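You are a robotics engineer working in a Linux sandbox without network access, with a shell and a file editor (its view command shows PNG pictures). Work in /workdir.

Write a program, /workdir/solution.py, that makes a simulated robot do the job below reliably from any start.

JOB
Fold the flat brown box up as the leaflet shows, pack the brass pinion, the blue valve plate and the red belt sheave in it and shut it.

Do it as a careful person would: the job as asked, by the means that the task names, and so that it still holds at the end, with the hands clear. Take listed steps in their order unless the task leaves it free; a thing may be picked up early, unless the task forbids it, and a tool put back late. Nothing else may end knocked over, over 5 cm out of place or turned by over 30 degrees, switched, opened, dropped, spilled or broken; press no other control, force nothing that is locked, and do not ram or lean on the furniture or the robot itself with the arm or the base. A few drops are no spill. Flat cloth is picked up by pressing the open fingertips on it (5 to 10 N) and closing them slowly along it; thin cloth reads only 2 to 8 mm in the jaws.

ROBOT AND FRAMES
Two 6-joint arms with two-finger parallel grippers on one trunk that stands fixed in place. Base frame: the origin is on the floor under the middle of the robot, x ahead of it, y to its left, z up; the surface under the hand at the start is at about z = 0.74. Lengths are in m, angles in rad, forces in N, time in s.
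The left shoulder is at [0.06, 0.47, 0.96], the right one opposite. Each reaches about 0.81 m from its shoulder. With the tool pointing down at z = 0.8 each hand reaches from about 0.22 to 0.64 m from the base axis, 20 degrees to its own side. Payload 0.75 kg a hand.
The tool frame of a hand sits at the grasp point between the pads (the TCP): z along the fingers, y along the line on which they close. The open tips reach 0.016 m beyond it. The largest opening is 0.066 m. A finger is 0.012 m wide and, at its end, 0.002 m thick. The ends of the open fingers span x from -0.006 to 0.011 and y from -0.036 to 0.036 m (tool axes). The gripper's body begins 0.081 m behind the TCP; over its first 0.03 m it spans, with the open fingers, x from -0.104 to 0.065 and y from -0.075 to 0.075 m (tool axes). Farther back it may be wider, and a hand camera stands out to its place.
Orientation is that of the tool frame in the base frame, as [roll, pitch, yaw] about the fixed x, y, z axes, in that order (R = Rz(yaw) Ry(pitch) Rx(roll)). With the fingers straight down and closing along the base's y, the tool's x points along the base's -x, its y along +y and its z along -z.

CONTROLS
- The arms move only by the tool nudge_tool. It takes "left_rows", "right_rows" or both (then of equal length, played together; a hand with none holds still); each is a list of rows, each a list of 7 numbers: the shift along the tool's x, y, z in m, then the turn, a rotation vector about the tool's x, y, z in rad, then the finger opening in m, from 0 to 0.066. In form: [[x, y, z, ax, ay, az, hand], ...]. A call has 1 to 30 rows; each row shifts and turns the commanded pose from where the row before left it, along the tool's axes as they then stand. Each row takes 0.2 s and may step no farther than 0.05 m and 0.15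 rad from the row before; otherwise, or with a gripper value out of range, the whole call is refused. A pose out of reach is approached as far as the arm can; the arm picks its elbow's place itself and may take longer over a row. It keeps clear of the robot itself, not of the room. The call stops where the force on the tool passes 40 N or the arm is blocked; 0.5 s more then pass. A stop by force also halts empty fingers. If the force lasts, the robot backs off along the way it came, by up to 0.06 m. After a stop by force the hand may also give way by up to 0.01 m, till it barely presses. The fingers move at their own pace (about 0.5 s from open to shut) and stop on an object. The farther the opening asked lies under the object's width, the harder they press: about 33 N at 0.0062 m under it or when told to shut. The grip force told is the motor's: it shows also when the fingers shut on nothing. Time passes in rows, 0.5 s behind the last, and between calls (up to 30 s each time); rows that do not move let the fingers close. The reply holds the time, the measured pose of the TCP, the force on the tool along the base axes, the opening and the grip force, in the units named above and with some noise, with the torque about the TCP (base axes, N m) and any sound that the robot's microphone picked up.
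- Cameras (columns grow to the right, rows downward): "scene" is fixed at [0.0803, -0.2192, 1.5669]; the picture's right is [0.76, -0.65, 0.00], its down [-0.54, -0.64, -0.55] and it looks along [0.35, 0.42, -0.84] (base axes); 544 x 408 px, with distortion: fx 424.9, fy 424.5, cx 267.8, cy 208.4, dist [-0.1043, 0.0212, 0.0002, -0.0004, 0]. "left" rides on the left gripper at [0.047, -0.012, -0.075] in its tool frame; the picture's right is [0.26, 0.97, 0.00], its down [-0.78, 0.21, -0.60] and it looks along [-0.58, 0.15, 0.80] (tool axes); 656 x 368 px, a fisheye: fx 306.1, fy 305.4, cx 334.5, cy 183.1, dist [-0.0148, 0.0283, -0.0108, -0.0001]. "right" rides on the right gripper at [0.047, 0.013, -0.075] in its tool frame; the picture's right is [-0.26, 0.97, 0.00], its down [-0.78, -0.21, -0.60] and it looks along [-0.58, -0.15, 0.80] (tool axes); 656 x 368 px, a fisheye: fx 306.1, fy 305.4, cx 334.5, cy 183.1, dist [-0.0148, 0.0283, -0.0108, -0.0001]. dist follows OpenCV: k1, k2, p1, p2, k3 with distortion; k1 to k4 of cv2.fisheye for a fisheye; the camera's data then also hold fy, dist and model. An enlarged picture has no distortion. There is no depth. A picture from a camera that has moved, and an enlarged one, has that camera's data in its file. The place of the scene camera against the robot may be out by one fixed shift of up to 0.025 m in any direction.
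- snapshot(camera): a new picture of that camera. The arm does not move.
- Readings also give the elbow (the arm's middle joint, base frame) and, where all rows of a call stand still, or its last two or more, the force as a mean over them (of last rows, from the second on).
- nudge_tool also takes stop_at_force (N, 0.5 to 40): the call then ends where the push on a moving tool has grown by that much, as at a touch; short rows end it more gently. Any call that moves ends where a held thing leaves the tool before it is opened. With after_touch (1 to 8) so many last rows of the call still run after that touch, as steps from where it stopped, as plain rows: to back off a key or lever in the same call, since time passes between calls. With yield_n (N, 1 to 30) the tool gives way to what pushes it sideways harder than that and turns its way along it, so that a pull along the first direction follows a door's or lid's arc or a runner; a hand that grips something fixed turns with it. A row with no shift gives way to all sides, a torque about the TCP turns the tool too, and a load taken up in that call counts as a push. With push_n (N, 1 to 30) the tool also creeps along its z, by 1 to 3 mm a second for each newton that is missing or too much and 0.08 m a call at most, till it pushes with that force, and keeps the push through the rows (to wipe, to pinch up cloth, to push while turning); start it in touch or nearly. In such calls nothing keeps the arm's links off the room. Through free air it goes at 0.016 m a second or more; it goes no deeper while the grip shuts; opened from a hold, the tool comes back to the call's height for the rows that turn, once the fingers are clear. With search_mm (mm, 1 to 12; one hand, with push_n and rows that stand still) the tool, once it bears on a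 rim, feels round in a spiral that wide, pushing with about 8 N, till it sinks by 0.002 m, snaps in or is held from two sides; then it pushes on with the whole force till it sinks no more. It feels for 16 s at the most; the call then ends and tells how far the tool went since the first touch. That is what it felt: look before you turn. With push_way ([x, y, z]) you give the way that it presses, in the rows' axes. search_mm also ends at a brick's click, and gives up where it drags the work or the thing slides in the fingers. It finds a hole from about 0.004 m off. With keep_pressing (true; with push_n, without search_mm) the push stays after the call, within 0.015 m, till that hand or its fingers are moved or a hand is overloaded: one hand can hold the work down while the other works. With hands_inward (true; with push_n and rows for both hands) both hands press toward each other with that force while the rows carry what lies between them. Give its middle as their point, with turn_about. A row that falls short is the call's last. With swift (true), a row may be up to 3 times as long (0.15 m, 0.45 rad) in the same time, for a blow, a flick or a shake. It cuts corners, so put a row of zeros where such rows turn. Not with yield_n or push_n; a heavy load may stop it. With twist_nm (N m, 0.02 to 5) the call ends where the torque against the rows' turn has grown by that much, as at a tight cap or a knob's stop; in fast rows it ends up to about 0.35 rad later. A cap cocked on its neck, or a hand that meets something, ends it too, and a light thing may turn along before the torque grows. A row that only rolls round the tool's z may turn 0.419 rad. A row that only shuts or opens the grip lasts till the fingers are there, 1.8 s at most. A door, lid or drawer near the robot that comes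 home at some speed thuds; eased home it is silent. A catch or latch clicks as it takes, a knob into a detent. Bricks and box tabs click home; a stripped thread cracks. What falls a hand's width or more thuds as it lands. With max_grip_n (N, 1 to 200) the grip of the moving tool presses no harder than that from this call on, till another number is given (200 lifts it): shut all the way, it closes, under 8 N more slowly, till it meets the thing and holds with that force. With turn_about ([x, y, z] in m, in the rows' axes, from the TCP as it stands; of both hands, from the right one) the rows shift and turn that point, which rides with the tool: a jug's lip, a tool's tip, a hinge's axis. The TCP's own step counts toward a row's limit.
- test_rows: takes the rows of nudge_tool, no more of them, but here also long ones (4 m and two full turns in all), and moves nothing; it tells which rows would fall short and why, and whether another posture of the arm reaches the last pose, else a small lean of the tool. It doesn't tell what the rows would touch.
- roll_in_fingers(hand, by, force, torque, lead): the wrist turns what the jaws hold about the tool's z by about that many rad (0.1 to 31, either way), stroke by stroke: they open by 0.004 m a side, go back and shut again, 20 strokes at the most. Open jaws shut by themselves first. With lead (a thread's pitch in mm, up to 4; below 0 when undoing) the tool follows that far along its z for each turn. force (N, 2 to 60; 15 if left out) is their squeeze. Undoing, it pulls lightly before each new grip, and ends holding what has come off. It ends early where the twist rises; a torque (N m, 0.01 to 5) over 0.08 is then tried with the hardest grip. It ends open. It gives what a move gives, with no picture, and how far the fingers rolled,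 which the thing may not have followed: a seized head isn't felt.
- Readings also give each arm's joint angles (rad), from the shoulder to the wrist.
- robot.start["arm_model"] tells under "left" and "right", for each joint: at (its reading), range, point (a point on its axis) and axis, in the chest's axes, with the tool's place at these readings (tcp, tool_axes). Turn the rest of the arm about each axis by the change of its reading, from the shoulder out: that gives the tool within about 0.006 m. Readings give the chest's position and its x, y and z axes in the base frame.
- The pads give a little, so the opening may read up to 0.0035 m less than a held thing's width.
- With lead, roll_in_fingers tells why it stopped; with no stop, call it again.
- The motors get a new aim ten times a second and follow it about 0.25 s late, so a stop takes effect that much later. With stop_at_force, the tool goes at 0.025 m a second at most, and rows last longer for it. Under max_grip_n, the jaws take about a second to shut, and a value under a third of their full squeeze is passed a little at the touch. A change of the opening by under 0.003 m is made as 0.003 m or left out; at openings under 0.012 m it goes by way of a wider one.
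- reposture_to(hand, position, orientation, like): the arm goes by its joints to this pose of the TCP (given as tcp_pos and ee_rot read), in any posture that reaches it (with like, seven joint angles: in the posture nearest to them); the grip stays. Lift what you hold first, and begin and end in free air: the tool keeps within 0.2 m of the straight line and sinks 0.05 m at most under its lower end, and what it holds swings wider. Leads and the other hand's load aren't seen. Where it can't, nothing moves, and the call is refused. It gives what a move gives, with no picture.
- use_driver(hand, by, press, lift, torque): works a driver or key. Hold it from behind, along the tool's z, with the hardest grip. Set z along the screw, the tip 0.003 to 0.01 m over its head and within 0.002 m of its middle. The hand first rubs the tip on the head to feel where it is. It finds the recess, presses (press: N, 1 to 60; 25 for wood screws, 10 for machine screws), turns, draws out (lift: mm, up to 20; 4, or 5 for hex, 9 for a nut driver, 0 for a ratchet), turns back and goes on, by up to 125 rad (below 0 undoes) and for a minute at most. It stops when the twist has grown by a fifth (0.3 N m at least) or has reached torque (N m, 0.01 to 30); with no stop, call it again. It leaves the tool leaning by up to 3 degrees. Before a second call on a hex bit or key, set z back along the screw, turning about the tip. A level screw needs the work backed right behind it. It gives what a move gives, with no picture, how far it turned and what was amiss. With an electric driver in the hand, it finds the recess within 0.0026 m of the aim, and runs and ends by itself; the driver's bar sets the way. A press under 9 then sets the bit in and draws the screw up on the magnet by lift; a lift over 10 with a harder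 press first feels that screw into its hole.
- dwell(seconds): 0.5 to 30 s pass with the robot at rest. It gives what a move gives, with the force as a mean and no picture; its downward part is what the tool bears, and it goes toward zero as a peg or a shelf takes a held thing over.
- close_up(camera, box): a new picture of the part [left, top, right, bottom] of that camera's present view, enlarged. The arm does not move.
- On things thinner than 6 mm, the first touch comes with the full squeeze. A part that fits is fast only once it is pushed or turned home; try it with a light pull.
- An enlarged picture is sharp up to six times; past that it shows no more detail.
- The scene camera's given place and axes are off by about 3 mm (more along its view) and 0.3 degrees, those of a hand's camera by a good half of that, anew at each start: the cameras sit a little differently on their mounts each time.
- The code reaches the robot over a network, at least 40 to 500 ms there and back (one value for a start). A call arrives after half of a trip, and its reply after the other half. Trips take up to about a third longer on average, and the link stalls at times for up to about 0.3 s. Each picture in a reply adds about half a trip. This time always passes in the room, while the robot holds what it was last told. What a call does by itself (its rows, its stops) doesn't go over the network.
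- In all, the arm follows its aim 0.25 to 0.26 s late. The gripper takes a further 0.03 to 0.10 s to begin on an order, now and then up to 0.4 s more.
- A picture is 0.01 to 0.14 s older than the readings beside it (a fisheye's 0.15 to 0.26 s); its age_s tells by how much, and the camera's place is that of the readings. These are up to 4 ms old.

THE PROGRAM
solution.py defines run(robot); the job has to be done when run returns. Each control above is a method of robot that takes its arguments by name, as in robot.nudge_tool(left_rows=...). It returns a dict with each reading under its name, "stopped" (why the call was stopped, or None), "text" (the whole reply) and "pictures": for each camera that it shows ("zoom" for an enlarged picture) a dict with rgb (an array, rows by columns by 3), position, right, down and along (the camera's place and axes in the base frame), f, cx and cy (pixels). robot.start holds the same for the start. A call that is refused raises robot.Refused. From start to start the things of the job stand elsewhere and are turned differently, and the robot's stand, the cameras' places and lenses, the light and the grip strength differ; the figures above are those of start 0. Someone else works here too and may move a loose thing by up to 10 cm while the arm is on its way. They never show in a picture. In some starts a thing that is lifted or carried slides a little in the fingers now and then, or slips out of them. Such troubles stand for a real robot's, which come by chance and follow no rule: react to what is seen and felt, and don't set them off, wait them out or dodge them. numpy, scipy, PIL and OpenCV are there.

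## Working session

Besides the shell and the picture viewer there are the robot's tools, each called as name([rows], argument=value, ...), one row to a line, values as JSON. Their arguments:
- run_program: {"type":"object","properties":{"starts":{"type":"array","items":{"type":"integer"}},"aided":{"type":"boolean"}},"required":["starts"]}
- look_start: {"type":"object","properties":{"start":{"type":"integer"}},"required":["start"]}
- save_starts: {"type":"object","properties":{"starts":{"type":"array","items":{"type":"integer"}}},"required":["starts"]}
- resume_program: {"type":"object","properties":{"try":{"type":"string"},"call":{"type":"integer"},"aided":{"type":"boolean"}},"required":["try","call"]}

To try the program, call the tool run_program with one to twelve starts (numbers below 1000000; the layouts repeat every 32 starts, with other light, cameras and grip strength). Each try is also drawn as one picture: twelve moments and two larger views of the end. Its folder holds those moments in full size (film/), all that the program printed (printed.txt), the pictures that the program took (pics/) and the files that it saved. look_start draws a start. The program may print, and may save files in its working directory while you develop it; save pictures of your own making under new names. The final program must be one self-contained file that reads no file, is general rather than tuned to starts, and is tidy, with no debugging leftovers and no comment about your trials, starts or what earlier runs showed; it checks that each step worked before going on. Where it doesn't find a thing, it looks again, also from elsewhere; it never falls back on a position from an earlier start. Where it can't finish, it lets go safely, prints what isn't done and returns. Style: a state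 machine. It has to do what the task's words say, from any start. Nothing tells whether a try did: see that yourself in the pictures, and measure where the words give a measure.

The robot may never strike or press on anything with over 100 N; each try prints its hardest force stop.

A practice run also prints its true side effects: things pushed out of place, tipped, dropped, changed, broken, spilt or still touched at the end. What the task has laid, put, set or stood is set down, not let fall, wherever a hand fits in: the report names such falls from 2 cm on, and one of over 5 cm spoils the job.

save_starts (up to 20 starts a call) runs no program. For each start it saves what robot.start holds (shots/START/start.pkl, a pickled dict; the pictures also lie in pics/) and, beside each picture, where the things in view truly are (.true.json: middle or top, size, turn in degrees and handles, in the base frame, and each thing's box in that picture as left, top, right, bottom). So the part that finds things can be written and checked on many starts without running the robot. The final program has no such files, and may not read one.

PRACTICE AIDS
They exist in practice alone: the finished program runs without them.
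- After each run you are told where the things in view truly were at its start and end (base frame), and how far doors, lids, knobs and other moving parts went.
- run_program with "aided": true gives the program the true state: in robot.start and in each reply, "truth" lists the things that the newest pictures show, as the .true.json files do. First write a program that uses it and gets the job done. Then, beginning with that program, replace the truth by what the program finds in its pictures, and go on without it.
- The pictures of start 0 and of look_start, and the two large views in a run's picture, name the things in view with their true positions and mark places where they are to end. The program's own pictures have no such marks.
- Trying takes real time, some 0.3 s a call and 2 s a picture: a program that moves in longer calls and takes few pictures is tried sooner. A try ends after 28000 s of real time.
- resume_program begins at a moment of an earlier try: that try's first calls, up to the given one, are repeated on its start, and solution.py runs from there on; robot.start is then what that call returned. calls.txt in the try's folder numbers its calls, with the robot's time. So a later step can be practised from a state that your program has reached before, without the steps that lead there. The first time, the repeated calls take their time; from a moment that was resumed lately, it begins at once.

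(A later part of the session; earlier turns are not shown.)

```bash
cd /workdir && wc dev/[1-8]*.py && cat dev/10_math.py dev/20_box.py dev/30_arm.py
```

```text
   60   173  1327 dev/10_math.py
  137   801  5884 dev/20_box.py
  226  1404 10981 dev/30_arm.py
  348  2399 19503 dev/40_sight.py
   65   450  3580 dev/45_parts.py
  592  3440 29386 dev/50_job.py
  236  1229 10742 dev/60_pack.py
  226  1336 11858 dev/70_lid.py
  105   483  4724 dev/80_job.py
 1995 11715 97985 total
"""Folds the flat mailer box, packs three parts in it and shuts it."""
import re
from collections import Counter, namedtuple
from contextlib import suppress
from enum import Enum
from functools import partial

import cv2
import numpy as np
from scipy.ndimage import map_coordinates
from scipy.spatial.transform import Rotation

TABLE = 0.74
UP = np.array([0.0, 0.0, 1.0])


class Trouble(Exception):
    """A step did not work out."""


def unit(v):
    v = np.asarray(v, float)
    return v / np.linalg.norm(v, axis=-1, keepdims=True)


def rotation(vector):
    return Rotation.from_rotvec(vector).as_matrix()


def rotvec(matrix):
    return Rotation.from_matrix(matrix).as_rotvec()


def rz(a):
    c, s = np.cos(a), np.sin(a)
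    return np.array([[c, -s, 0], [s, c, 0], [0, 0, 1.0]])


def ry(a):
    c, s = np.cos(a), np.sin(a)
    return np.array([[c, 0, s], [0, 1.0, 0], [-s, 0, c]])


def sin(degrees):
    return np.sin(np.radians(degrees))


def cos(degrees):
    return np.cos(np.radians(degrees))


def wrap(a):
    return (a + np.pi) % (2 * np.pi) - np.pi


def tool_axes(along, closing):
    """Tool orientation with the fingers along one direction, closing as nearly as may be along the other."""
    z = unit(along)
    y = unit(closing - z * np.dot(closing, z))
    return np.stack([np.cross(y, z), y, z], 1)


# The blank: outlines in mm in the frame of its base (u across, v toward the lid, w up)

HALF = 0.0015
MIDDLE = 63
SIDE = [(91.5, -75), (136.5, -75), (136.5, 75), (91.5, 75)]
FRONT_EAR = [(94, -73.5), (94, -133), (125, -133), (135, -113), (135, -73.5)]
BACK_EAR = [(94, 73.5), (135, 73.5), (135, 105), (125, 125.5), (94, 125.5)]
WING = [(86, 127.5), (92, 129), (98, 132), (107, 140.5), (116, 152.5), (124.5, 168), (124.5, 244), (86, 258)]


def mirrored(outline):
    return [(-u, v) for u, v in outline[::-1]]


def symmetric(half):
    return half + mirrored(half)


# name: parent, a point on the crease, the axis about which it folds up, outline
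PANELS = {
    "base": (None, (0, 0), (0, 0), symmetric([(91.5, -76.5), (91.5, 76.5)])),
    "far side": ("base", (91.5, 0), (0, -1), SIDE),
    "near side": ("base", (-91.5, 0), (0, 1), mirrored(SIDE)),
    "far front ear": ("far side", (0, -73.5), (-1, 0), FRONT_EAR),
    "near front ear": ("near side", (0, -73.5), (-1, 0), mirrored(FRONT_EAR)),
    "far back ear": ("far side", (0, 73.5), (1, 0), BACK_EAR),
    "near back ear": ("near side", (0, 73.5), (1, 0), mirrored(BACK_EAR)),
    "front wall": ("base", (0, -76.5), (-1, 0), symmetric([(93, -123), (93, -83), (91.5, -76.5)])),
    "wall top": ("front wall", (0, -121.5), (-1, 0), symmetric([(88.5, -128.2), (88.5, -121.5)])),
    "inner wall": ("wall top", (0, -128.2), (-1, 0),
                   symmetric([(33, -172.5), (34, -176), (66, -176), (67, -172.5), (85.5, -172.5), (88.5, -128.2)])),
    "back wall": ("base", (0, 76.5), (1, 0), symmetric([(91.5, 76.5), (91.5, 123)])),
    "lid": ("back wall", (0, 121.5), (1, 0), symmetric([(88, 121.5), (88, 266.5)])),
    "far wing": ("lid", (86, 0), (0, -1), WING),
    "near wing": ("lid", (-86, 0), (0, 1), mirrored(WING)),
    "flap": ("lid", (0, 265), (1, 0), symmetric([(83, 265), (71, 302)])),
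}
NAMES = list(PANELS)
CREASES = NAMES[1:]


def carried_by(name):
    """The creases between a panel and the base."""
    return [] if name == "base" else [name] + carried_by(PANELS[name][0])


def margin(u, v):
    """How far a point of the blank keeps from its cuts and creases, in mm."""
    return max(cv2.pointPolygonTest(np.float32(panel[3]), (u, v), True) for panel in PANELS.values())


def outline_samples(spacing=3.0):
    rows = []
    for index, name in enumerate(NAMES):
        corners = np.array(PANELS[name][3], float)
        for a, b in zip(corners, np.roll(corners, -1, 0)):
            length = np.linalg.norm(b - a)
            t = (b - a) / length
            rows += [(index, *(a + t * s), t[1], -t[0]) for s in np.arange(2, length - 1.9, spacing)]
    rows = np.array(rows)
    flat = np.zeros(len(rows))
    return rows[:, 0].astype(int), np.c_[rows[:, 1:3] / 1000, flat], np.c_[rows[:, 3:], flat]


def panel_raster(name):
    """The panel drawn at two pixels a mm, with the middle of the base at row 400 and column 300."""
    image = np.zeros((1040, 600), np.uint8)
    cv2.fillPoly(image, [np.int32((np.array(PANELS[name][3]) * 2 + (300, 400)) * 16)], 1, shift=4)
    return image.astype(bool)


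EDGE_PANEL, EDGE_POINT, EDGE_NORMAL = outline_samples()
RASTERS = [panel_raster(name) for name in NAMES]
CARRIES = np.array([[crease in carried_by(name) for crease in CREASES] for name in NAMES])


class Box:
    """Where the box is and how far each crease is folded (degrees)."""

    def __init__(self, x=0.0, y=0.0, yaw=0.0):
        self.origin = np.array([x, y, TABLE + HALF])
        self.axes = rz(yaw)
        self.angle = dict.fromkeys(CREASES, 0.0)

    @property
    def yaw(self):
        return np.arctan2(self.axes[1, 0], self.axes[0, 0])

    @property
    def footprint(self):
        corners = [self.on(name, *corner)[:2] for name in NAMES for corner in PANELS[name][3]]
        return cv2.convexHull(np.float32(corners))[:, 0]

    def copy(self, angles=()):
        other = Box()
        other.origin, other.axes, other.angle = self.origin.copy(), self.axes.copy(), {**self.angle, **dict(angles)}
        return other

    def frame(self, name):
        """Rotation and shift that take a panel from the flat blank to its place."""
        if name == "base":
            return self.axes, self.origin
        parent, pivot, axis, _ = PANELS[name]
        axes, shift = self.frame(parent)
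        pivot = np.array([*pivot, 0]) / 1000
        turned = axes @ rotation(np.array([*axis, 0]) * np.radians(self.angle[name]))
        return turned, shift + (axes - turned) @ pivot

    def at(self, u, v, w):
        """The place at u and v from the middle of the base and w over its underside, in mm."""
        return self.origin + self.axes @ (np.array([u, v, w]) / 1000 - HALF * UP)

    def local(self, point):
        return (self.axes.T @ (point - self.origin) + HALF * UP) * 1000

    def way(self, u, v, w):
        return self.axes @ np.array([u, v, w], float)

    def on(self, name, u, v, w=0.0):
        """The place of a point of the blank, w mm off the panel's middle toward its inner face."""
        axes, shift = self.frame(name)
        return shift + axes @ np.array([u, v, w]) / 1000

    def cast(self, eye, rays):
        """For each ray from the eye: the nearest panel that it hits (or -1) and how far along the ray."""
        hit, depth = np.full(len(rays), -1), np.full(len(rays), np.inf)
        for index, name in enumerate(NAMES):
            axes, shift = self.frame(name)
            start, way = axes.T @ (eye - shift), rays @ axes
            for height in (-HALF, 0, HALF):
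                far = (height - start[2]) / (way[:, 2] + 1e-12)
                cell = np.rint(np.clip((start[:2] + way[:, :2] * far[:, None]) * 2000 + (300, 400), 0, (599, 1039)))
                met = RASTERS[index][cell[:, 1].astype(int), cell[:, 0].astype(int)] & (far > 0) & (far < depth)
                hit[met], depth[met] = index, far[met]
        return hit, depth


# The arms. A pose is that of the point where the shut fingertips meet.

UPPER_ARM, BEND, FOREARM, HAND = 0.30586, 0.1961, 0.300, 0.1997
TIP = np.array([0.0025, 0.0, 0.016])
OPEN = 0.066
LOWEST = np.array([-3.0, -1.75, 0.40, -3.0, -1.78, -3.0])
HIGHEST = np.array([3.0, 1.20, 3.00, 3.0, 2.14, 3.0])
STIFFNESS = np.array([73.0, 280.0, 215.0, 58.0, 85.0, 25.0])
FRICTION = np.array([4.7, 12.5, 8.0, 2.0, 1.5, 5.0]) / 1000
SAG = np.array([0.0, -8.0, 3.0, 0.0, -2.5, 0.0]) / 1000

Step = namedtuple("Step", "q opening force")


class OutOfReach(Trouble):
    pass


class Arm:
    """One arm: its kinematics, what is known of its errors, and the steps that it is to take next."""

    def __init__(self, name, reply):
        self.name = name
        self.side = 1 if name == "left" else -1
        self.shoulder = np.array([0.06, 0.47 * self.side, reply["chest position"][2]])
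        self.home = np.array([0.38, 0.06 + 0.28 * self.side, TABLE + 0.2])
        self.signs = np.array([-1, 1, 1, -1, 1, -1.0]) if name == "left" else np.ones(6)
        self.offset, self.shift, self.bias = np.zeros(6), np.zeros(3), SAG.copy()
        self.read(reply)
        self.anchor(self.opening)
        self.adrift = False

    def chain(self, q):
        """Fingertip pose and Jacobian of a faultless arm."""
        waist = rz(q[0])
        elbow = self.shoulder + waist @ ry(q[1] + BEND)[:, 2] * UPPER_ARM
        forearm = waist @ ry(q[1] + q[2])
        wrist = elbow + forearm[:, 2] * FOREARM
        rolled = forearm @ rz(q[3])
        axes = rolled @ ry(q[4]) @ rz(q[5])
        tip = wrist + axes @ (TIP + HAND * UP)
        turns = np.array([UP, waist[:, 1], waist[:, 1], forearm[:, 2], rolled[:, 1], axes[:, 2]])
        points = np.array([self.shoulder, self.shoulder, elbow, wrist, wrist, wrist])
        return tip, axes, np.vstack([np.cross(turns, tip - points).T, turns.T])

    def place(self, q):
        """The true pose at these joint readings."""
        tip, axes, _ = self.chain(q + self.offset)
        return tip + self.shift, axes

    def solve(self, tip, axes, near):
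        """The joint readings, nearest to those given, at which the true pose is this one."""
        d = tip - self.shift - axes @ (TIP + HAND * UP) - self.shoulder
        c = (d @ d - UPPER_ARM ** 2 - FOREARM ** 2) / (2 * UPPER_ARM * FOREARM)
        if abs(c) > 1:
            raise OutOfReach(f"the {self.name} arm does not reach {np.round(tip, 3)}")
        bend = np.arccos(c)
        q1 = np.arctan2(d[1], d[0])
        q2 = np.arctan2(np.hypot(d[0], d[1]), d[2]) - np.arctan2(FOREARM * np.sin(bend), UPPER_ARM + FOREARM * c) - BEND
        m = (rz(q1) @ ry(q2 + bend + BEND)).T @ axes
        q4, q5, q6 = np.arctan2(m[1, 2], m[0, 2]), np.arccos(np.clip(m[2, 2], -1, 1)), np.arctan2(m[2, 1], -m[2, 0])
        both = wrap(np.array([[q1, q2, bend + BEND, q4, q5, q6],
                              [q1, q2, bend + BEND, q4 + np.pi, -q5, q6 + np.pi]]) - self.offset)
        q = min(both, key=lambda q: np.abs(q - near).sum())
        if (q < LOWEST).any() or (q > HIGHEST).any():
            raise OutOfReach(f"the {self.name} arm meets a joint limit at {np.round(tip, 3)}")
        return q

    def stretch(self, tip, axes):
        """How far the wrist is from the shoulder at this pose."""
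        return np.linalg.norm(tip - (HAND + TIP[2]) * axes[:, 2] - self.shoulder)

    def read(self, reply):
        """Blends the readings of the joints and of the tool into one set of joint angles."""
        joints = reply[self.name + "_joint angles"]
        q = np.array(joints[:2] + joints[3:]) * self.signs
        tip, axes, jacobian = self.chain(q)
        told = Rotation.from_euler("xyz", reply[self.name + "_ee_rot"]).as_matrix()
        miss = np.r_[reply[self.name + "_tcp_pos"] + axes @ TIP - tip, rotvec(told @ axes.T)]
        weight = 1 / np.array([0.0003] * 3 + [0.002] * 3)
        system = np.vstack([jacobian * weight[:, None], np.eye(6) / 0.0007])
        self.q = q + np.linalg.lstsq(system, np.r_[miss * weight, np.zeros(6)], rcond=None)[0]
        self.opening = reply[self.name + "_gripper_width"]
        self.force = np.array(reply[self.name + "_contact_force"])

    def anchor(self, opening):
        """Takes the pose that the arm reads for the robot's own aim, until a rest in free air tells better."""
        self.aim, self.way, self.steps, self.adrift = self.q.copy(), np.zeros(6), [], True
        self.done = Step(self.q.copy(), min(opening, OPEN), np.zeros(3))

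    @property
    def last(self):
        return self.steps[-1] if self.steps else self.done

    @property
    def pose(self):
        return self.place(self.q)

    @property
    def target(self):
        return self.place(self.last.q)

    @property
    def miss(self):
        return self.pose[0] - self.place(self.done.q)[0]

    def line(self, tip=None, axes=None, opening=None, force=None, pace=0.02, rows=1):
        """Queues a straight move, pace m a row. The force is what the tool is to press with at its end."""
        first = self.last
        start, was = self.target
        tip, axes = start if tip is None else np.asarray(tip), was if axes is None else axes
        opening = first.opening if opening is None else opening
        force = first.force if force is None else np.asarray(force, float)
        turn = rotvec(was.T @ axes)
        rows = max(rows, int(np.ceil(max(np.linalg.norm(tip - start), 0.25 * np.linalg.norm(turn)) / pace)))
        for share in np.arange(1, rows + 1) / rows:
            q = self.solve(start + (tip - start) * share, was @ rotation(turn * share), self.last.q)
            self.steps.append(Step(q, opening, first.force + (force - first.force) * share))

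    def swing(self, tip, axes, opening=None):
        """Queues a move by the joints that eases to its end."""
        first = self.last
        q = self.solve(tip, axes, first.q * [1, 1, 1, 0.3, 0, 0.3] + [0, 0, 0, 0, 1, 0])
        probes = [self.chain(first.q + (q - first.q) * share) for share in np.linspace(0, 1, 9)]
        rows = 2 + int(8 * max(max(np.linalg.norm(b[0] - a[0]) / 0.042, np.linalg.norm(rotvec(a[1].T @ b[1])) / 0.13)
                               for a, b in zip(probes, probes[1:])))
        shares = np.cumsum(np.minimum(np.arange(rows, 0, -1) ** 2, 6))
        self.steps += [Step(first.q + (q - first.q) * share, first.opening if opening is None else opening, np.zeros(3))
                       for share in shares / shares[-1]]

    def wait(self, rows=1, opening=None):
        self.steps += [self.last if opening is None else self.last._replace(opening=opening)] * rows

    def command(self, step):
        """The joint aims that bring the arm to a step against its friction, its sag and the load."""
        was, now = (s.q + self.chain(s.q)[2][:3].T @ s.force / STIFFNESS for s in (self.done, step))
        if step.force[2] < -15 and np.allclose(step.q, self.done.q, atol=1e-4):
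            was = step.q
        self.way, self.done = np.clip(self.way + (now - was) / 0.001, -1, 1), step
        return now + self.bias + FRICTION * self.way

    def learn(self):
        """Takes note of how far from its aim a free arm has come to rest."""
        if self.done.force.any() or self.target[0][2] < TABLE + 0.015:
            return
        if self.adrift:
            self.aim, self.adrift = self.aim + self.q - self.done.q, False
        elif np.linalg.norm(self.miss) < 0.012:
            self.bias = self.bias + 0.5 * (self.done.q - self.q)

    def row(self, aim, opening):
        (tip, axes, _), (new_tip, new_axes, _) = self.chain(self.aim), self.chain(aim)
        self.aim = aim
        shift = axes.T @ (new_tip - new_axes @ TIP - tip) + TIP
        return [*map(float, shift), *map(float, rotvec(axes.T @ new_axes)), float(np.clip(opening, 0, OPEN))]

    def parts(self, aim):
        """Into how many rows the way to this aim has to be cut."""
        (tip, axes, _), (new_tip, new_axes, _) = self.chain(self.aim), self.chain(aim)
        return 1 + int(max(np.linalg.norm(new_tip - tip) / 0.045, np.linalg.norm(rotvec(axes.T @ new_axes)) / 0.14))


class Arms:
    """Plays the queued steps of both arms together."""

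    def __init__(self, robot):
        self.robot, self.reply, self.clicks = robot, robot.start, 0
        self.left, self.right = self.both = Arm("left", robot.start), Arm("right", robot.start)

    def take(self, reply):
        self.reply = reply
        for arm in self.both:
            arm.read(reply)

    def level(self):
        """Lets the arm with fewer steps wait for the other."""
        longest = max(len(arm.steps) for arm in self.both)
        for arm in self.both:
            arm.wait(longest - len(arm.steps))

    def rows(self, plan):
        """One call's rows from the start of the plan, and for each row the entry of the plan that it leads to."""
        rows, entries = {arm.name + "_rows": [] for arm in self.both}, []
        for index, entry in enumerate(plan):
            parts = max(arm.parts(aim) for arm, (aim, _) in zip(self.both, entry))
            if len(entries) + parts > 30:
                break
            for left in range(parts, 0, -1):
                for arm, (aim, opening) in zip(self.both, entry):
                    rows[arm.name + "_rows"].append(arm.row(arm.aim + (aim - arm.aim) / left, opening))
            entries += [index] * parts
        return rows, entries

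    def play(self, carrying=False):
        """Card that slips from between the fingers stops a call too; the move then goes on."""
        travelling = [arm for arm in self.both if np.abs(arm.last.q - arm.done.q).max() > 0.05 and not carrying]
        idle = [arm for arm in self.both if not arm.steps]
        self.level()
        plan = [[(arm.aim if arm in idle else arm.command(step), step.opening) for arm, step in zip(self.both, steps)]
                for steps in zip(self.left.steps, self.right.steps)]
        for arm in self.both:
            arm.steps = []
        slips = 0
        while plan:
            rows, entries = self.rows(plan)
            self.take(self.robot.nudge_tool(**rows))
            barred = re.search(r".*(out of reach|would meet).*", self.reply["text"])
            stop = self.reply["stopped"] or (barred[0] if barred else "")
            self.clicks += str(self.reply.get("heard")).count("click")
            if not stop:
                plan = plan[entries[-1] + 1:]
                continue
            row = re.search(r"row (\d+)", stop)
            plan = plan[entries[min(int(row[1]), len(entries)) - 1 if row else -1]:]
            if carrying or slips > 10 or "held thing" not in stop:
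                for arm, (_, opening) in zip(self.both, plan[0]):
                    arm.anchor(opening)
                raise Trouble(f"a move was cut short: {stop}")
            self.halted(self.both, stop)  #dev
            slips += 1
            for arm in self.both:
                arm.aim = arm.q.copy()
        for arm in travelling:
            arm.learn()
```

```bash
cd /workdir && cat dev/50_job.py
```

```text
# The job

DOWN = np.diag([-1.0, 1.0, -1.0])
SAFE = TABLE + 0.08
KEPT = 0.645  # the share of a further bend that a crease keeps
SIDES = {1: "far", -1: "near"}
FRONT = ("front wall", "wall top", "inner wall")
FRONT_SHAPES = [dict(zip(FRONT, angles)) for angles in (
    (0, 0, 0), (1, 16, 1), (20, 20, 5), (45, 20, 5), (48, 45, 15), (50, 50, 42), (90, 88, 91))]
EAR_LEANS = {("far", "back"): (-5, -24, 180), ("near", "back"): (2, -20, 180),
             ("far", "front"): (3, 32, 0), ("near", "front"): (0, 22, 0)}


def sweep(crease, low, high):
    """Guesses at one crease."""
    return [{crease: angle} for angle in np.arange(low, high + 1, 3.0)]


def finger_corners(axes, outward, opening, depth):
    """The corners of the finger on the outward side, from its tip up to that height over the tool's point."""
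    side, corners = np.sign(axes[:, 1] @ outward), []
    for a in (1, -1):
        for thickness, flare in ((0.0, 0.087), (0.0015, 0.42)):
            end, edge = axes @ [0.0055 * a, side * (opening / 2 + thickness), 0], axes @ [0.36 * a, side * flare, -1]
            corners += [end, end + edge * (depth - end[2]) / edge[2]]
    return np.array(corners)


class Hands:
    """Looking, travelling and the ways of handling card that all steps share."""

    def __init__(self, robot):
        self.robot, self.arms = robot, Arms(robot)
        self.left, self.right = self.arms.both
        self.tracker = Tracker(self.arms)
        self.scene = View(robot.start["pictures"]["scene"], "scene")
        self.table, self.parts, self.picker = Table(), parts(), self.right

    @property
    def box(self):
        return self.tracker.box

    def view(self, arm=None):
        camera = arm.name if arm else "scene"
        view = View(self.robot.snapshot(camera=camera)["pictures"][camera], camera, arm)
        view.correct(self.tracker.mount[camera])
        return view

    def overview(self, middle, size):
        """An enlarged picture of the scene camera round a point."""
        whole = self.scene
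        whole.correct(self.tracker.mount["scene"])
        limits = np.array(whole.rgb.shape[1::-1]) - 1
        half = size * whole.picture["f"] / np.linalg.norm(middle - whole.eye) * np.array([4 / 3, 1])
        half = np.minimum(half, limits / 2)
        centre = np.clip(whole.project(middle), half, limits - half)
        frame = [int(x) for x in (*(centre - half), *(centre + half))]
        view = View(self.robot.close_up(camera="scene", box=frame)["pictures"]["zoom"], "scene")
        view.correct(self.tracker.mount["scene"])
        return view

    def look(self, mm=3.0, degrees=2.0, folds=(), calibrating=False):
        """Finds the box anew with all cameras. Folds holds lists of guesses at the creases that may have moved."""
        self.arms.play()
        tracker, angles = self.tracker, self.box.angle
        views = [self.overview(self.box.at(0, 50, 20), 0.22 + mm / 300), self.view(self.left), self.view(self.right)]
        for guesses in folds:
            tracker.expect({crease: angles[crease] for crease in guesses[0]}, 6)
        self.misfit = tracker.misfit(views)  #dev
        lost = not calibrating and (mm > 15 or tracker.misfit(views) > 0.12)
        if lost:
            tracker.relocate(views, folds[0] if folds else [])
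        for _ in range(2):
            before = self.box.origin.copy()
            tracker.loosen(mm, degrees)
            for guesses in folds:
                apart = [3 * sum(abs(guess[crease] - angles[crease]) for crease in guess) for guess in guesses]
                tracker.expect(guesses[np.argmax(tracker.scan(views, guesses) - apart)], 6)
            self.fits = [tracker.update(view, calibrating) for view in views]
            if not folds or (not lost and np.linalg.norm(self.box.origin - before) < 0.004):
                break
        return views

    def tool(self, toward_u, toward_v, closing):
        """Tool axes that lean by so many degrees from straight down; closing is a heading on the box."""
        along = self.box.way(np.tan(np.radians(toward_u)), np.tan(np.radians(toward_v)), -1)
        return tool_axes(along, self.box.way(cos(closing), sin(closing), 0))

    @staticmethod
    def upright(arm, point, roll):
        """Tool axes that lean away from the shoulder no more than it takes to reach the point."""
        heading = np.arctan2(*(point - arm.shoulder)[1::-1])
        for lean in np.arange(0, 50, 0.5):
            axes = rz(heading) @ ry(-np.radians(lean)) @ DOWN @ rz(np.radians(roll))
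            if arm.stretch(point, axes) < 0.555:
                break
        return axes

    @staticmethod
    def rise(arm, height=SAFE):
        if arm.last.force.any():
            arm.line(force=np.zeros(3), rows=2)
        tip = arm.target[0]
        if tip[2] < height:
            arm.line([tip[0], tip[1], height], pace=0.025)

    def hover(self, arm, tip, axes, opening, height=SAFE):
        """Travels to a place over this one."""
        self.rise(arm, height)
        arm.swing(np.array([tip[0], tip[1], max(height, tip[2])]), axes, opening)

    @staticmethod
    def land(arm, tip, force):
        """Comes down until the lowest corner of the fingertips bears on the point's level."""
        tip = tip + UP * 0.0055 * abs(arm.target[1][2, 0])
        if arm.target[0][2] > tip[2] + 0.02:
            arm.line(tip + 0.02 * UP, pace=0.025)
        arm.line(tip, pace=0.007)
        arm.line(force=-force * UP, rows=2 + int(force / 10))

    def pin(self, arm, u, v, axes, force=25.0, w=3):
        """Holds the card down with the shut fingertips."""
        self.hover(arm, self.box.at(u, v, w), axes, 0.0)
        self.arms.level()
        self.land(arm, self.box.at(u, v, w - 1), force)

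    def drag(self, goal, arms, posture=None):
        """Slides the box under the hands that pin it. A hand that reads a high force eases off for the way."""
        self.arms.play()
        self.note('drag', *[f'{a.name[0]} {a.last.force[2]:.0f} F{np.round(a.force)} z{a.miss[2]*1000:.0f}' for a in arms])  #dev
        box, forces = self.box, [arm.last.force * UP for arm in arms]
        spots = [box.local(arm.target[0]) for arm in arms]
        rows = 2 + int(max(np.linalg.norm(goal.at(*spot) - box.at(*spot)) for spot in spots) / 0.012)
        for arm, spot in zip(arms, spots):
            press = abs(arm.last.force[2]) - np.clip(arm.force[2] - 25, 0, 7)
            arm.line(force=press * (0.35 * unit(goal.at(*spot) - box.at(*spot) + 1e-9) - UP))
        turn = wrap(goal.yaw - box.yaw)
        for share in np.arange(1, rows + 1) / rows:
            between = Box(*(box.origin + (goal.origin - box.origin) * share)[:2], box.yaw + turn * share)
            for arm, spot in zip(arms, spots):
                tip = between.at(*spot)
                arm.line(tip, posture(arm, tip, turn * (share - 0.5)) if posture else None, pace=0.03)
        for arm, force in zip(arms, forces):
            arm.wait(1)
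            arm.line(force=force)
        self.arms.play()
        box.axes = goal.axes
        box.origin = box.origin + np.mean([arm.pose[0] - box.at(*spot) for arm, spot in zip(arms, spots)], 0) * (1, 1, 0)

    def site(self, x, y, yaw, front=0.0):
        """A place for the box, moved as far as it takes for the table to bear its base and that much before it."""
        return Box(*self.table.nearest(x, y, (0, 0.065), (front, 0.015)), yaw)

    def shift(self, arm, x, y, front=0.0):
        """Slides the box there under the one hand that pins it."""
        goal = self.site(x, y, self.box.yaw, front)
        if np.linalg.norm(self.box.origin - goal.origin) > 0.012:
            self.drag(goal, [arm])

    def check_hold(self, arm, folds=()):
        """Looks whether the fingertips have kept their place on the card."""
        self.arms.play()
        spot = self.box.local(arm.pose[0])
        views = self.look(8, 3, folds)
        if np.linalg.norm((self.box.local(arm.pose[0]) - spot)[:2]) > 20:
            raise Trouble("the fingertips have slid on the card")
        return views

    def foothold(self, goal, points):
        """The first of these points of the card that is fit to be pressed on, here and at the goal, or else the best."""
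        def worth(point):
            spot = self.box.local(point)
            ends = [min(end[0] - 0.295, self.table.footing(end) - 0.02) for end in (point, goal.at(*spot))]
            return min(0, *ends, (margin(*spot[:2]) - 8) / 200)

        return max(points, key=worth)

    def stroke(self, goal, lefts, rights):
        """Pins the box at two points and takes it to the goal. If only one hand reaches, it slides the box unturned."""
        points = {arm: self.foothold(goal, choice) for arm, choice in zip(self.arms.both, (lefts, rights))}
        points = {arm: point for arm, point in points.items() if np.linalg.norm(point - arm.shoulder) < 0.72}

        def posture(arm, tip, turned):
            closing = rz(turned) @ (arm.shoulder - points[arm]) * (1, 1, 0) * arm.side
            return tool_axes(self.upright(arm, tip, 0)[:, 2], closing)

        if not points:
            raise OutOfReach("the box is out of reach")
        if len(points) == 1:
            goal = Box(*goal.origin[:2], self.box.yaw)
        for arm, point in points.items():
            self.hover(arm, point, posture(arm, point, -wrap(goal.yaw - self.box.yaw) / 2), 0.0)
        self.arms.level()
        for arm, point in points.items():
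            self.land(arm, point, 18)
        before = self.box.origin.copy()
        self.look()
        if np.linalg.norm(self.box.origin - before) < 0.02:
            self.drag(goal, list(points), posture)
        for arm in points:
            self.rise(arm)
        self.table.add(self.look(20, 5))

    def turn_round(self):
        """Turns a blank whose lid does not lie to the left about its middle, well short of the leaflet."""
        hub = np.r_[self.table.nearest(0.34, 0.1, (0, 0.09)), TABLE]

        def spots(side, turn):
            ways = [side * rz(-turn / 2 - ahead * side)[:, 1] for ahead in (0.2, 0.6)]
            return [self.box.at(0, MIDDLE, 2) + radius * way for way in ways for radius in np.arange(0.17, 0.085, -0.005)]

        for strokes in range(9):
            if abs(self.box.yaw) < (0.4 if strokes else 0.8):
                return
            centred = np.linalg.norm(self.box.at(0, MIDDLE, 0) - hub) < 0.04
            turn = np.clip(-self.box.yaw, -0.8, 0.8) * centred
            yaw = self.box.yaw + turn
            self.stroke(Box(*(hub - MIDDLE / 1000 * rz(yaw)[:, 1])[:2], yaw), spots(1, turn), spots(-1, turn))
        raise Trouble("the blank does not turn")

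    def line_up(self, x, y):
        """Slides and turns the box under both hands until it lies there, square to the robot."""
        goal = self.site(x, y, -0.02)

        def spots(*places):
            return [self.box.at(u, v, 2) for v in places for u in (0, 50)]

        for _ in range(5):
            if np.linalg.norm(self.box.origin - goal.origin) < 0.02 and abs(self.box.yaw) < 0.06:
                return
            flat = self.box.angle["front wall"] + self.box.angle["wall top"] < 10
            self.stroke(goal, spots(190, 100), spots(-150, -100, -30) if flat else spots(-30))
        raise Trouble("the box does not slide into place")

    def straighten(self):
        if abs(self.box.yaw) > 0.16:
            self.line_up(0.39, 0.06)

    def stand_by(self, *arms):
        """Takes hands off the work and to their own side."""
        for arm in arms:
            with suppress(OutOfReach):
                self.rise(arm, TABLE + 0.12)
            arm.swing(arm.home, rz(-arm.side * 1.5) @ DOWN, OPEN)


class Flap:
    """A panel whose neighbour lies flat, and the finger that works on it from outside."""

    def __init__(self, box, name, along, width, axes, opening):
        _, pivot, axis, _ = PANELS[name]
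        self.name, self.width, self.axes, self.opening = name, width / 1000, axes, opening
        self.crease = box.at(*(np.array(pivot) + along * np.abs(axis)), 1.5)
        self.out = box.way(axis[1] * -1, axis[0], 0)
        self.finger = axes[:, 1] * np.sign(axes[:, 1] @ self.out) * opening / 2

    def spoke(self, degrees):
        return self.out * cos(degrees) + UP * sin(degrees)

    def tip(self, degrees, radius, under=HALF):
        """Where the tool is when its outer finger is at the panel's outer face."""
        return self.crease + radius * self.spoke(degrees) - under * self.spoke(degrees + 90) - self.finger


class Card(Hands):
    """Raising and bending panels."""

    def raise_edge(self, arm, holder, flap, push, top):
        """Lifts a flat panel's edge by friction."""
        start = flap.tip(0, flap.width + 0.006)
        self.land(arm, start, 4)
        drop = arm.target[0] - start
        self.arms.level()
        holder.line(force=holder.last.force + 0.65 * push * flap.out, rows=4)
        arm.line(flap.tip(0, flap.width) + drop, force=-push * flap.out - 5 * UP, rows=4)
        arm.wait(1)
        self.probe('pushed')  #dev
        arm.line(force=-push * flap.out, rows=2)
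        for degrees in np.linspace(0, top, 2 + int(np.radians(top) * flap.width / 0.0025))[1:]:
            lift = min(1, degrees / 16) * 0.25 / flap.width * flap.spoke(degrees + 90)
            press = push * np.interp(degrees, (26, 38), (1, 0.8)) * flap.spoke(0.85 * degrees)
            arm.line(flap.tip(degrees, flap.width) + drop, force=lift - press)
        arm.wait(1)
        self.probe('lifted')  #dev

    def let_down(self, arm, holder, flap):
        """Draws the finger back from a raised edge."""
        self.arms.level()
        holder.line(force=holder.last.force * UP, rows=2)
        arm.line(force=np.zeros(3), rows=2)
        tip = arm.target[0]
        reach = (flap.tip(0, flap.width + 0.012) - tip) @ flap.out
        arm.line(tip + reach * flap.out + 0.008 * UP, pace=0.015)

    def bend(self, arm, flap, peak, moment):
        """Gets behind a raised panel, bends it that far and waits for the crease to set."""
        now, radius = self.box.angle[flap.name], flap.width - 0.011
        drop = UP * 0.0055 * abs(flap.axes[2, 0])
        under = UP * np.clip(flap.width * sin(now), 0.003, 0.009)
        outside = flap.tip(now, flap.width) + drop - under + (0.010 + 0.01 * (now > 45)) * flap.out
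        arm.line(outside + under + 0.02 * UP, flap.axes, flap.opening, pace=0.025)
        arm.line(outside, pace=0.012)
        arm.line(flap.tip(now, flap.width) + drop - under, force=-6 * flap.out * (now < 30), rows=3)
        for degrees in np.arange(now + 6, 61, 6):
            push = 0.7 * moment / flap.width * flap.spoke(degrees + 90) - 5 * cos(1.5 * degrees) * flap.spoke(degrees)
            arm.line(flap.tip(degrees, flap.width) + drop - under, force=push)
        self.probe('60')  #dev
        for degrees in np.linspace(max(now, 66), peak, int(peak / 6) - 9):
            push = np.interp(degrees, (66, 160), (0.6, 1)) * moment / radius * flap.spoke(degrees + 90)
            arm.line(flap.tip(degrees, radius) + drop * np.interp(degrees, (90, 130), (0, 1)), force=push)
        for _ in range(4):
            arm.wait(2)
            self.arms.play()
            short = -arm.miss @ flap.spoke(peak + 90)
            self.probe(f'short {short*1000:.1f}')  #dev
            if short < 0.001:
                arm.line(force=arm.last.force * (0.8 if short < 0 else 1))
                break
            arm.line(force=arm.last.force + min(3, 0.3 + 500 * short) * flap.spoke(peak + 90), rows=2)
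        arm.wait(16)
        self.probe('peak')  #dev
        arm.line(force=np.zeros(3), rows=3)
        arm.line(arm.target[0] * (1, 1, 0) + (flap.crease[2] + flap.width + 0.012) * UP + 0.012 * flap.out, pace=0.008)
        self.rise(arm)

    def fold_up(self, name, width, lifting, bending, least, goal, moment):
        """The left hand folds a panel until it stays up. Lifting and bending tell where and how the hand does each."""
        arm, holder = self.left, self.right
        peak = (goal + 10) / KEPT

        def flap(along, lean, opening):
            return Flap(self.box, name, along, width, self.tool(*lean), opening)

        for _ in range(8):
            if self.box.angle[name] >= least:
                return
            if self.box.angle[name] < 7:
                arm.line(flap(*lifting).tip(0, width / 1000 + 0.009) + 0.02 * UP, flap(*lifting).axes, OPEN, pace=0.025)
                self.raise_edge(arm, holder, flap(*lifting), 14, 35)
                self.let_down(arm, holder, flap(*lifting))
                self.box.angle[name] = 16
                self.look(folds=[sweep(name, 0, 60)])
                continue
            self.bend(arm, flap(*bending), peak, moment)
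            ears = [ear for ear in CREASES if PANELS[ear][0] == name]
            self.box.angle.update({name: goal, **dict.fromkeys(ears, -20)})
            self.look(folds=[sweep(name, 0, 120)] + [sweep(ear, -60, 30) for ear in ears])
            if self.box.angle[name] > goal - 25:
                peak = min(172, peak + (goal - self.box.angle[name]) / KEPT)
        raise Trouble(f"the {name} does not stay up")


class Folding(Card):
    """From the blank to the tray."""

    def fold_side(self, sign):
        lean = (-11 * sign, -22 if sign > 0 else -12, 180 + 10 * sign)
        self.straighten()
        if sign < 0:
            self.hover(self.left, self.box.at(0, 110, 0), self.tool(*lean), OPEN)
        self.pin(self.right, -40 if sign > 0 else 30, -20, self.tool(6, 32, 0))
        self.shift(self.right, 0.385 if sign > 0 else 0.425, 0.085)
        self.hover(self.left, self.box.at(112 * sign, 5, 0), self.tool(*lean), OPEN)
        self.check_hold(self.right)
        self.fold_up(SIDES[sign] + " side", 45, (5, lean, OPEN), (50, lean, OPEN), 83, 88, 0.24)

    def fold_ear(self, arm, name, axes, peak):
        """Comes down astride the ear and sweeps it round the corner; low at first, or the side would tip in."""
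        side, (_, v), _, outline = PANELS[name]
        u = PANELS[side][1][0]
        radius = (max(abs(corner[1] - v) for corner in outline) - 15) / 1000

        def way(degrees):
            return self.box.way(-np.sign(u) * sin(degrees), np.sign(v) * cos(degrees), 0)

        def pose(degrees, clear=0.0):
            along, inward = way(degrees), way(degrees + 90)
            height, opening = np.interp(degrees, (60, 110), (13, 26)), np.interp(degrees, (-30, 20), (OPEN, 0.036))
            corners = finger_corners(axes, self.box.way(u, 0, 0), opening, (42 - height) / 1000)
            tip = self.box.at(u, v, height) + (radius - corners[::2].mean(0) @ along) * along
            return tip - (max(corners @ inward) + HALF + clear) * inward, axes, opening

        first = min(self.box.angle[name], 0) - 8
        self.hover(arm, *pose(first, 0.005))
        arm.line(*pose(first, 0.005), pace=0.015)
        self.probe('down')  #dev
        for degrees in np.linspace(first, peak, 24):
            push = np.interp(degrees, (first, first + 30, 150), (0, 1.5, 2.5))
            arm.line(*pose(degrees), force=push * way(degrees + 90))
        arm.wait(16)
        self.probe('ear')  #dev
        for degrees in np.linspace(peak - 15, 70, 4):
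            arm.line(*pose(degrees), force=np.zeros(3))
        self.tracker.expect({name: 90, side: self.box.angle[side] - 4}, 5)

    def fold_ears(self, end):
        arm, holder = (self.left, self.right) if end == "back" else (self.right, self.left)
        ears = [f"{side} {end} ear" for side in ("near", "far")]

        def step_back():
            self.hover(arm, self.box.at(0, 130 * arm.side, 0), self.tool(*EAR_LEANS["near", end]), 0.036)

        self.straighten()
        step_back()
        if end == "back":
            self.pin(holder, 0, -35, self.tool(0, 32, 0))
            self.shift(holder, 0.40, 0.08)
        else:
            self.pin(holder, 0, 35, self.tool(0, -30, 180))
            self.shift(holder, 0.385, 0.015)
        for _ in range(6):
            step_back()
            self.check_hold(holder, [sweep(ear, -45, 90) for ear in ears])
            out = [ear for ear in ears if self.box.angle[ear] < 45]
            self.tracker.expect({ear: 90 for ear in ears if ear not in out}, 2)
            if not out:
                return
            side = out[0].split()[0]
            self.fold_ear(arm, out[0], self.tool(*EAR_LEANS[side, end]), 170 if side == "far" else 162)
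        raise Trouble(f"the {end} ears do not turn in")

    def square_side(self, arm, sign):
        """Pushes a side upright until its ears stand on the base."""
        axes, out, opening = self.tool(*EAR_LEANS[SIDES[sign], "front"]), self.box.way(sign, 0, 0), 0.036
        finger = axes[:, 1] * np.sign(axes[:, 1] @ out) * opening / 2
        outside, against = (self.box.at(sign * u, -40, 38) - finger for u in (109, 93))
        self.hover(arm, outside, axes, opening)
        arm.line(outside, pace=0.015)
        arm.line(against, force=-3 * out, rows=4)
        arm.wait(3)
        self.probe('square')  #dev
        arm.line((outside + against) / 2, force=np.zeros(3), rows=2)
        self.rise(arm)
        self.tracker.expect({SIDES[sign] + " side": 89}, 3)

    def front_spot(self, wall, top, inner, radius):
        """Where a point of the inner wall's outer face is at these angles: mm inside the wall's crease and over it."""
        folded = self.box.copy({"front wall": wall, "wall top": top, "inner wall": inner})
        return folded.local(folded.on("inner wall", 0, -128.2 - radius, -1.5))[1:] + (76.5, -1.5)

    def kink_front(self, arm, holder):
        """Lifts the inner wall's edge and pushes it on, so that the wall top takes a set."""
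        flap = Flap(self.box, "front wall", 0, 96, arm.target[1], OPEN)
        self.raise_edge(arm, holder, flap, 14, 12)
        for angles in np.linspace((3, 12, 11), (1, 40, 14), 10)[1:]:
            a, b = self.front_spot(*angles, 44.3)
            arm.line(self.box.at(0, a - 76.5, b + 0.5) - flap.finger, force=-13 * flap.spoke(angles.sum() - 20))
            self.probe(f'ki {np.round(angles)}')  #dev
        arm.wait(3)
        self.probe('kinked')  #dev
        self.let_down(arm, holder, flap)
        self.tracker.expect(FRONT_SHAPES[1], 3)

    def at_front(self, arm, a, b, elevation, gap, push, shut=False, **how):
        """Moves the front fingertip a mm inside the front wall's crease and b mm over it."""
        centre = self.box.at(0, a - 76.5 - gap / 2 * sin(elevation), b + 1.5 - gap / 2 * cos(elevation))
        arm.line(centre, self.tool(0, 90 - elevation, 90), 0.0 if shut else gap / 1000, self.box.way(0, *push), **how)

    def raise_front(self, arm):
        """The front finger gets under the inner wall's edge and raises the wall against the ears."""
        go, now = partial(self.at_front, arm), np.array([self.box.angle[crease] for crease in FRONT])

        def behind(angles):
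            edge, face = (self.front_spot(*angles, r) for r in (44.3, np.interp(angles[0], (55, 88), (29, 12))))
            share = np.interp(sum(angles), (70, 100), (0, 1))
            return np.maximum((1 - share) * (edge + (1, -16)) + share * face, (-100, 3))

        a, b = behind(now)
        go(a - 15, b + 30, 58, 0, (0, 0))
        go(a - 11, b, 58, 0, (0, 0))
        go(a, b, 58, 0, (4, 0), rows=3)
        self.probe('under')  #dev
        for more in np.r_[2:9:2, np.arange(88 - now[0], 9, -5)[::-1]]:
            angles = now + (more, min(14, 1.4 * more), min(7, 0.7 * more))
            tilt = max(70, sum(angles))
            go(*behind(angles), 58, np.interp(angles[0], (45, 88), (0, 66)), 4.5 * np.array([sin(tilt), cos(tilt)]))
            if len(arm.steps) > 2: self.probe(f'rf {np.round(angles)}')  #dev

    def raise_curled(self, arm):
        """The rear finger raises a wall that has sprung back, while the front finger keeps over the inner wall."""
        def go(a, b, slope, gap, push):
            self.at_front(arm, a + gap * sin(slope), b + gap * cos(slope), slope, gap, (push, 0))

        first = self.box.angle["front wall"]
        slope = partial(np.interp, xp=(48, 88), fp=(35, 58))
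        for a, b in ((-60, 40), (-45, 0), (-45, 0)):
            go(a - 24 * cos(first), b + 24 * sin(first), slope(first), 66, 0)
        for wall, push in np.linspace((first, 0), (90, 8), 10):
            go(-1.5 - 24 * cos(wall), 24 * sin(wall), slope(wall), 66, push)
            self.probe('c')  #dev
        for pose in np.linspace((-1.5, 28, 56, 62, 8), (-1.5, 34, 35, 28, 6), 7):
            go(*pose)
        arm.wait(1)

    def roll_over(self, arm):
        """The front finger rolls the inner wall over the ears; the rear finger keeps the front wall upright."""
        for turn in np.arange(145, self.box.angle["wall top"] + self.box.angle["inner wall"] + 23, -6.5)[::-1]:
            top = min(92, turn - 12)
            spot = self.front_spot(90, top, turn - top, np.interp(turn, (40, 115, 145), (10, 12, 24)))
            elevation, rear = np.interp(turn, (80, 150), (58, 87)), np.interp(turn, (85, 100, 130), (-30, -12, -1.5))
            push = np.interp(turn, (35, 55, 120, 180), (6, 10, 10, 8)) * np.array([max(0, cos(turn)), -max(0.3, sin(turn))])
            self.at_front(arm, *spot, elevation, min(66, (spot[0] - rear) / sin(elevation)), push)
            self.probe(f'ro {turn:.0f}x')  #dev
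        self.probe('rolled')  #dev

    def crimp(self, arm):
        """Pinches the top of the wall and turns it in, in case the inner wall's crease has taken most of the bend."""
        self.at_front(arm, 15, 41, 40, 26, (2, -3), rows=3)
        self.at_front(arm, 13, 40, 40, 22, (12, -12), shut=True, rows=4)
        for elevation in np.linspace(47, 100, 9):
            gap = np.interp(elevation, (40, 60, 85), (22, 15, 9))
            self.at_front(arm, gap * sin(elevation) - 1.5, 48 - 0.2 * elevation, elevation, gap, (7, -20), True, pace=0.03)
        arm.wait(2)
        self.arms.play()
        self.probe('crimped')  #dev
        arm.line(force=np.zeros(3), rows=2)

    def seat_tabs(self, arm):
        """Pinches the double wall and rocks it, which lifts the tabs over the base and into their slots."""
        for _ in range(3):
            self.at_front(arm, 22.5, 9, 91, 24, (0, -2), rows=4)
            self.at_front(arm, 12, 9, 90, 14, (0, 0), shut=True, rows=5)
            self.at_front(arm, 9, 11, 79, 11, (0, 1), shut=True, rows=5)
            arm.wait(1)
            self.at_front(arm, 8.5, 9, 88, 10, (0, -3), shut=True, rows=4)
            self.arms.play()
            self.probe('seated')  #dev
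            if arm.opening < 0.011:
                break
        thin = 0.006 < arm.opening < 0.011
        for _ in range(3 * thin):
            self.at_front(arm, 8.5, 9, 84, 10, (0, 0), shut=True, rows=3)
            self.at_front(arm, 8.5, 8, 97, 10, (0, -18), shut=True, rows=5)
            arm.wait(1)
            arm.line(force=np.zeros(3), rows=2)
            self.at_front(arm, 11.5, 9, 94, 16, (0, 0), rows=2)
            self.at_front(arm, 11.5, 9, 84, 16, (0, 0), rows=2)
            self.arms.play()
            self.probe('pushed')  #dev
            if self.arms.clicks:
                break

    def lift_front(self, arm, holder):
        """Brings the inner wall's edge high enough for a finger to get under it."""
        lean = (8, 16, 80)
        self.hover(arm, self.box.at(0, -150, 100), self.tool(*lean), OPEN)
        self.look()
        for _ in range(5):
            if self.box.on("inner wall", 0, -172.5)[2] > TABLE + 0.009:
                return
            arm.line(self.box.at(0, -150, 30), self.tool(*lean))
            self.kink_front(arm, holder)
            self.look(folds=[sweep("wall top", 0, 60)])
        raise Trouble("the front wall's edge does not come up")

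    def fold_front(self):
        arm, holder = self.right, self.left
        self.straighten()
        self.hover(arm, self.box.at(0, -130, 110), self.tool(*EAR_LEANS["near", "front"]), 0.036)
        self.pin(holder, 0, 38, self.tool(0, -30, 180))
        flat = self.box.angle["front wall"] < 30
        self.shift(holder, 0.385, 0.04, 0.185 * flat)
        self.check_hold(holder)
        if flat:
            for sign in SIDES:
                self.square_side(arm, sign)
            self.lift_front(arm, holder)
            if np.linalg.norm(self.box.origin - self.site(0.385, 0.04, 0).origin) > 0.02:
                self.rise(arm)
                self.shift(holder, 0.385, 0.04)
                self.check_hold(holder)
        if self.box.angle["inner wall"] < 70:
            self.arms.clicks = 0
            for move in (self.raise_front, self.roll_over) if flat else (self.raise_curled, self.crimp):
                move(arm)
                self.probe('upright')  #dev
        if not self.arms.clicks:
            self.seat_tabs(arm)
        arm.line(opening=0.03 if arm.opening < 0.018 else OPEN, force=np.zeros(3), rows=3)
        self.rise(arm, SAFE + 0.04)
        self.look(folds=[FRONT_SHAPES[3:]])
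        if self.box.angle["inner wall"] < 70:
            raise Trouble("the front wall has sprung back")
        self.tracker.expect(FRONT_SHAPES[-1], 1)
        self.pin(arm, 0, -71, self.tool(10, -2, 0), 20, 49)
        self.rise(arm)
        self.arms.play()
        self.probe('pressed')  #dev
        if not self.arms.clicks:
            raise Trouble("the front wall's tabs did not click home")
```

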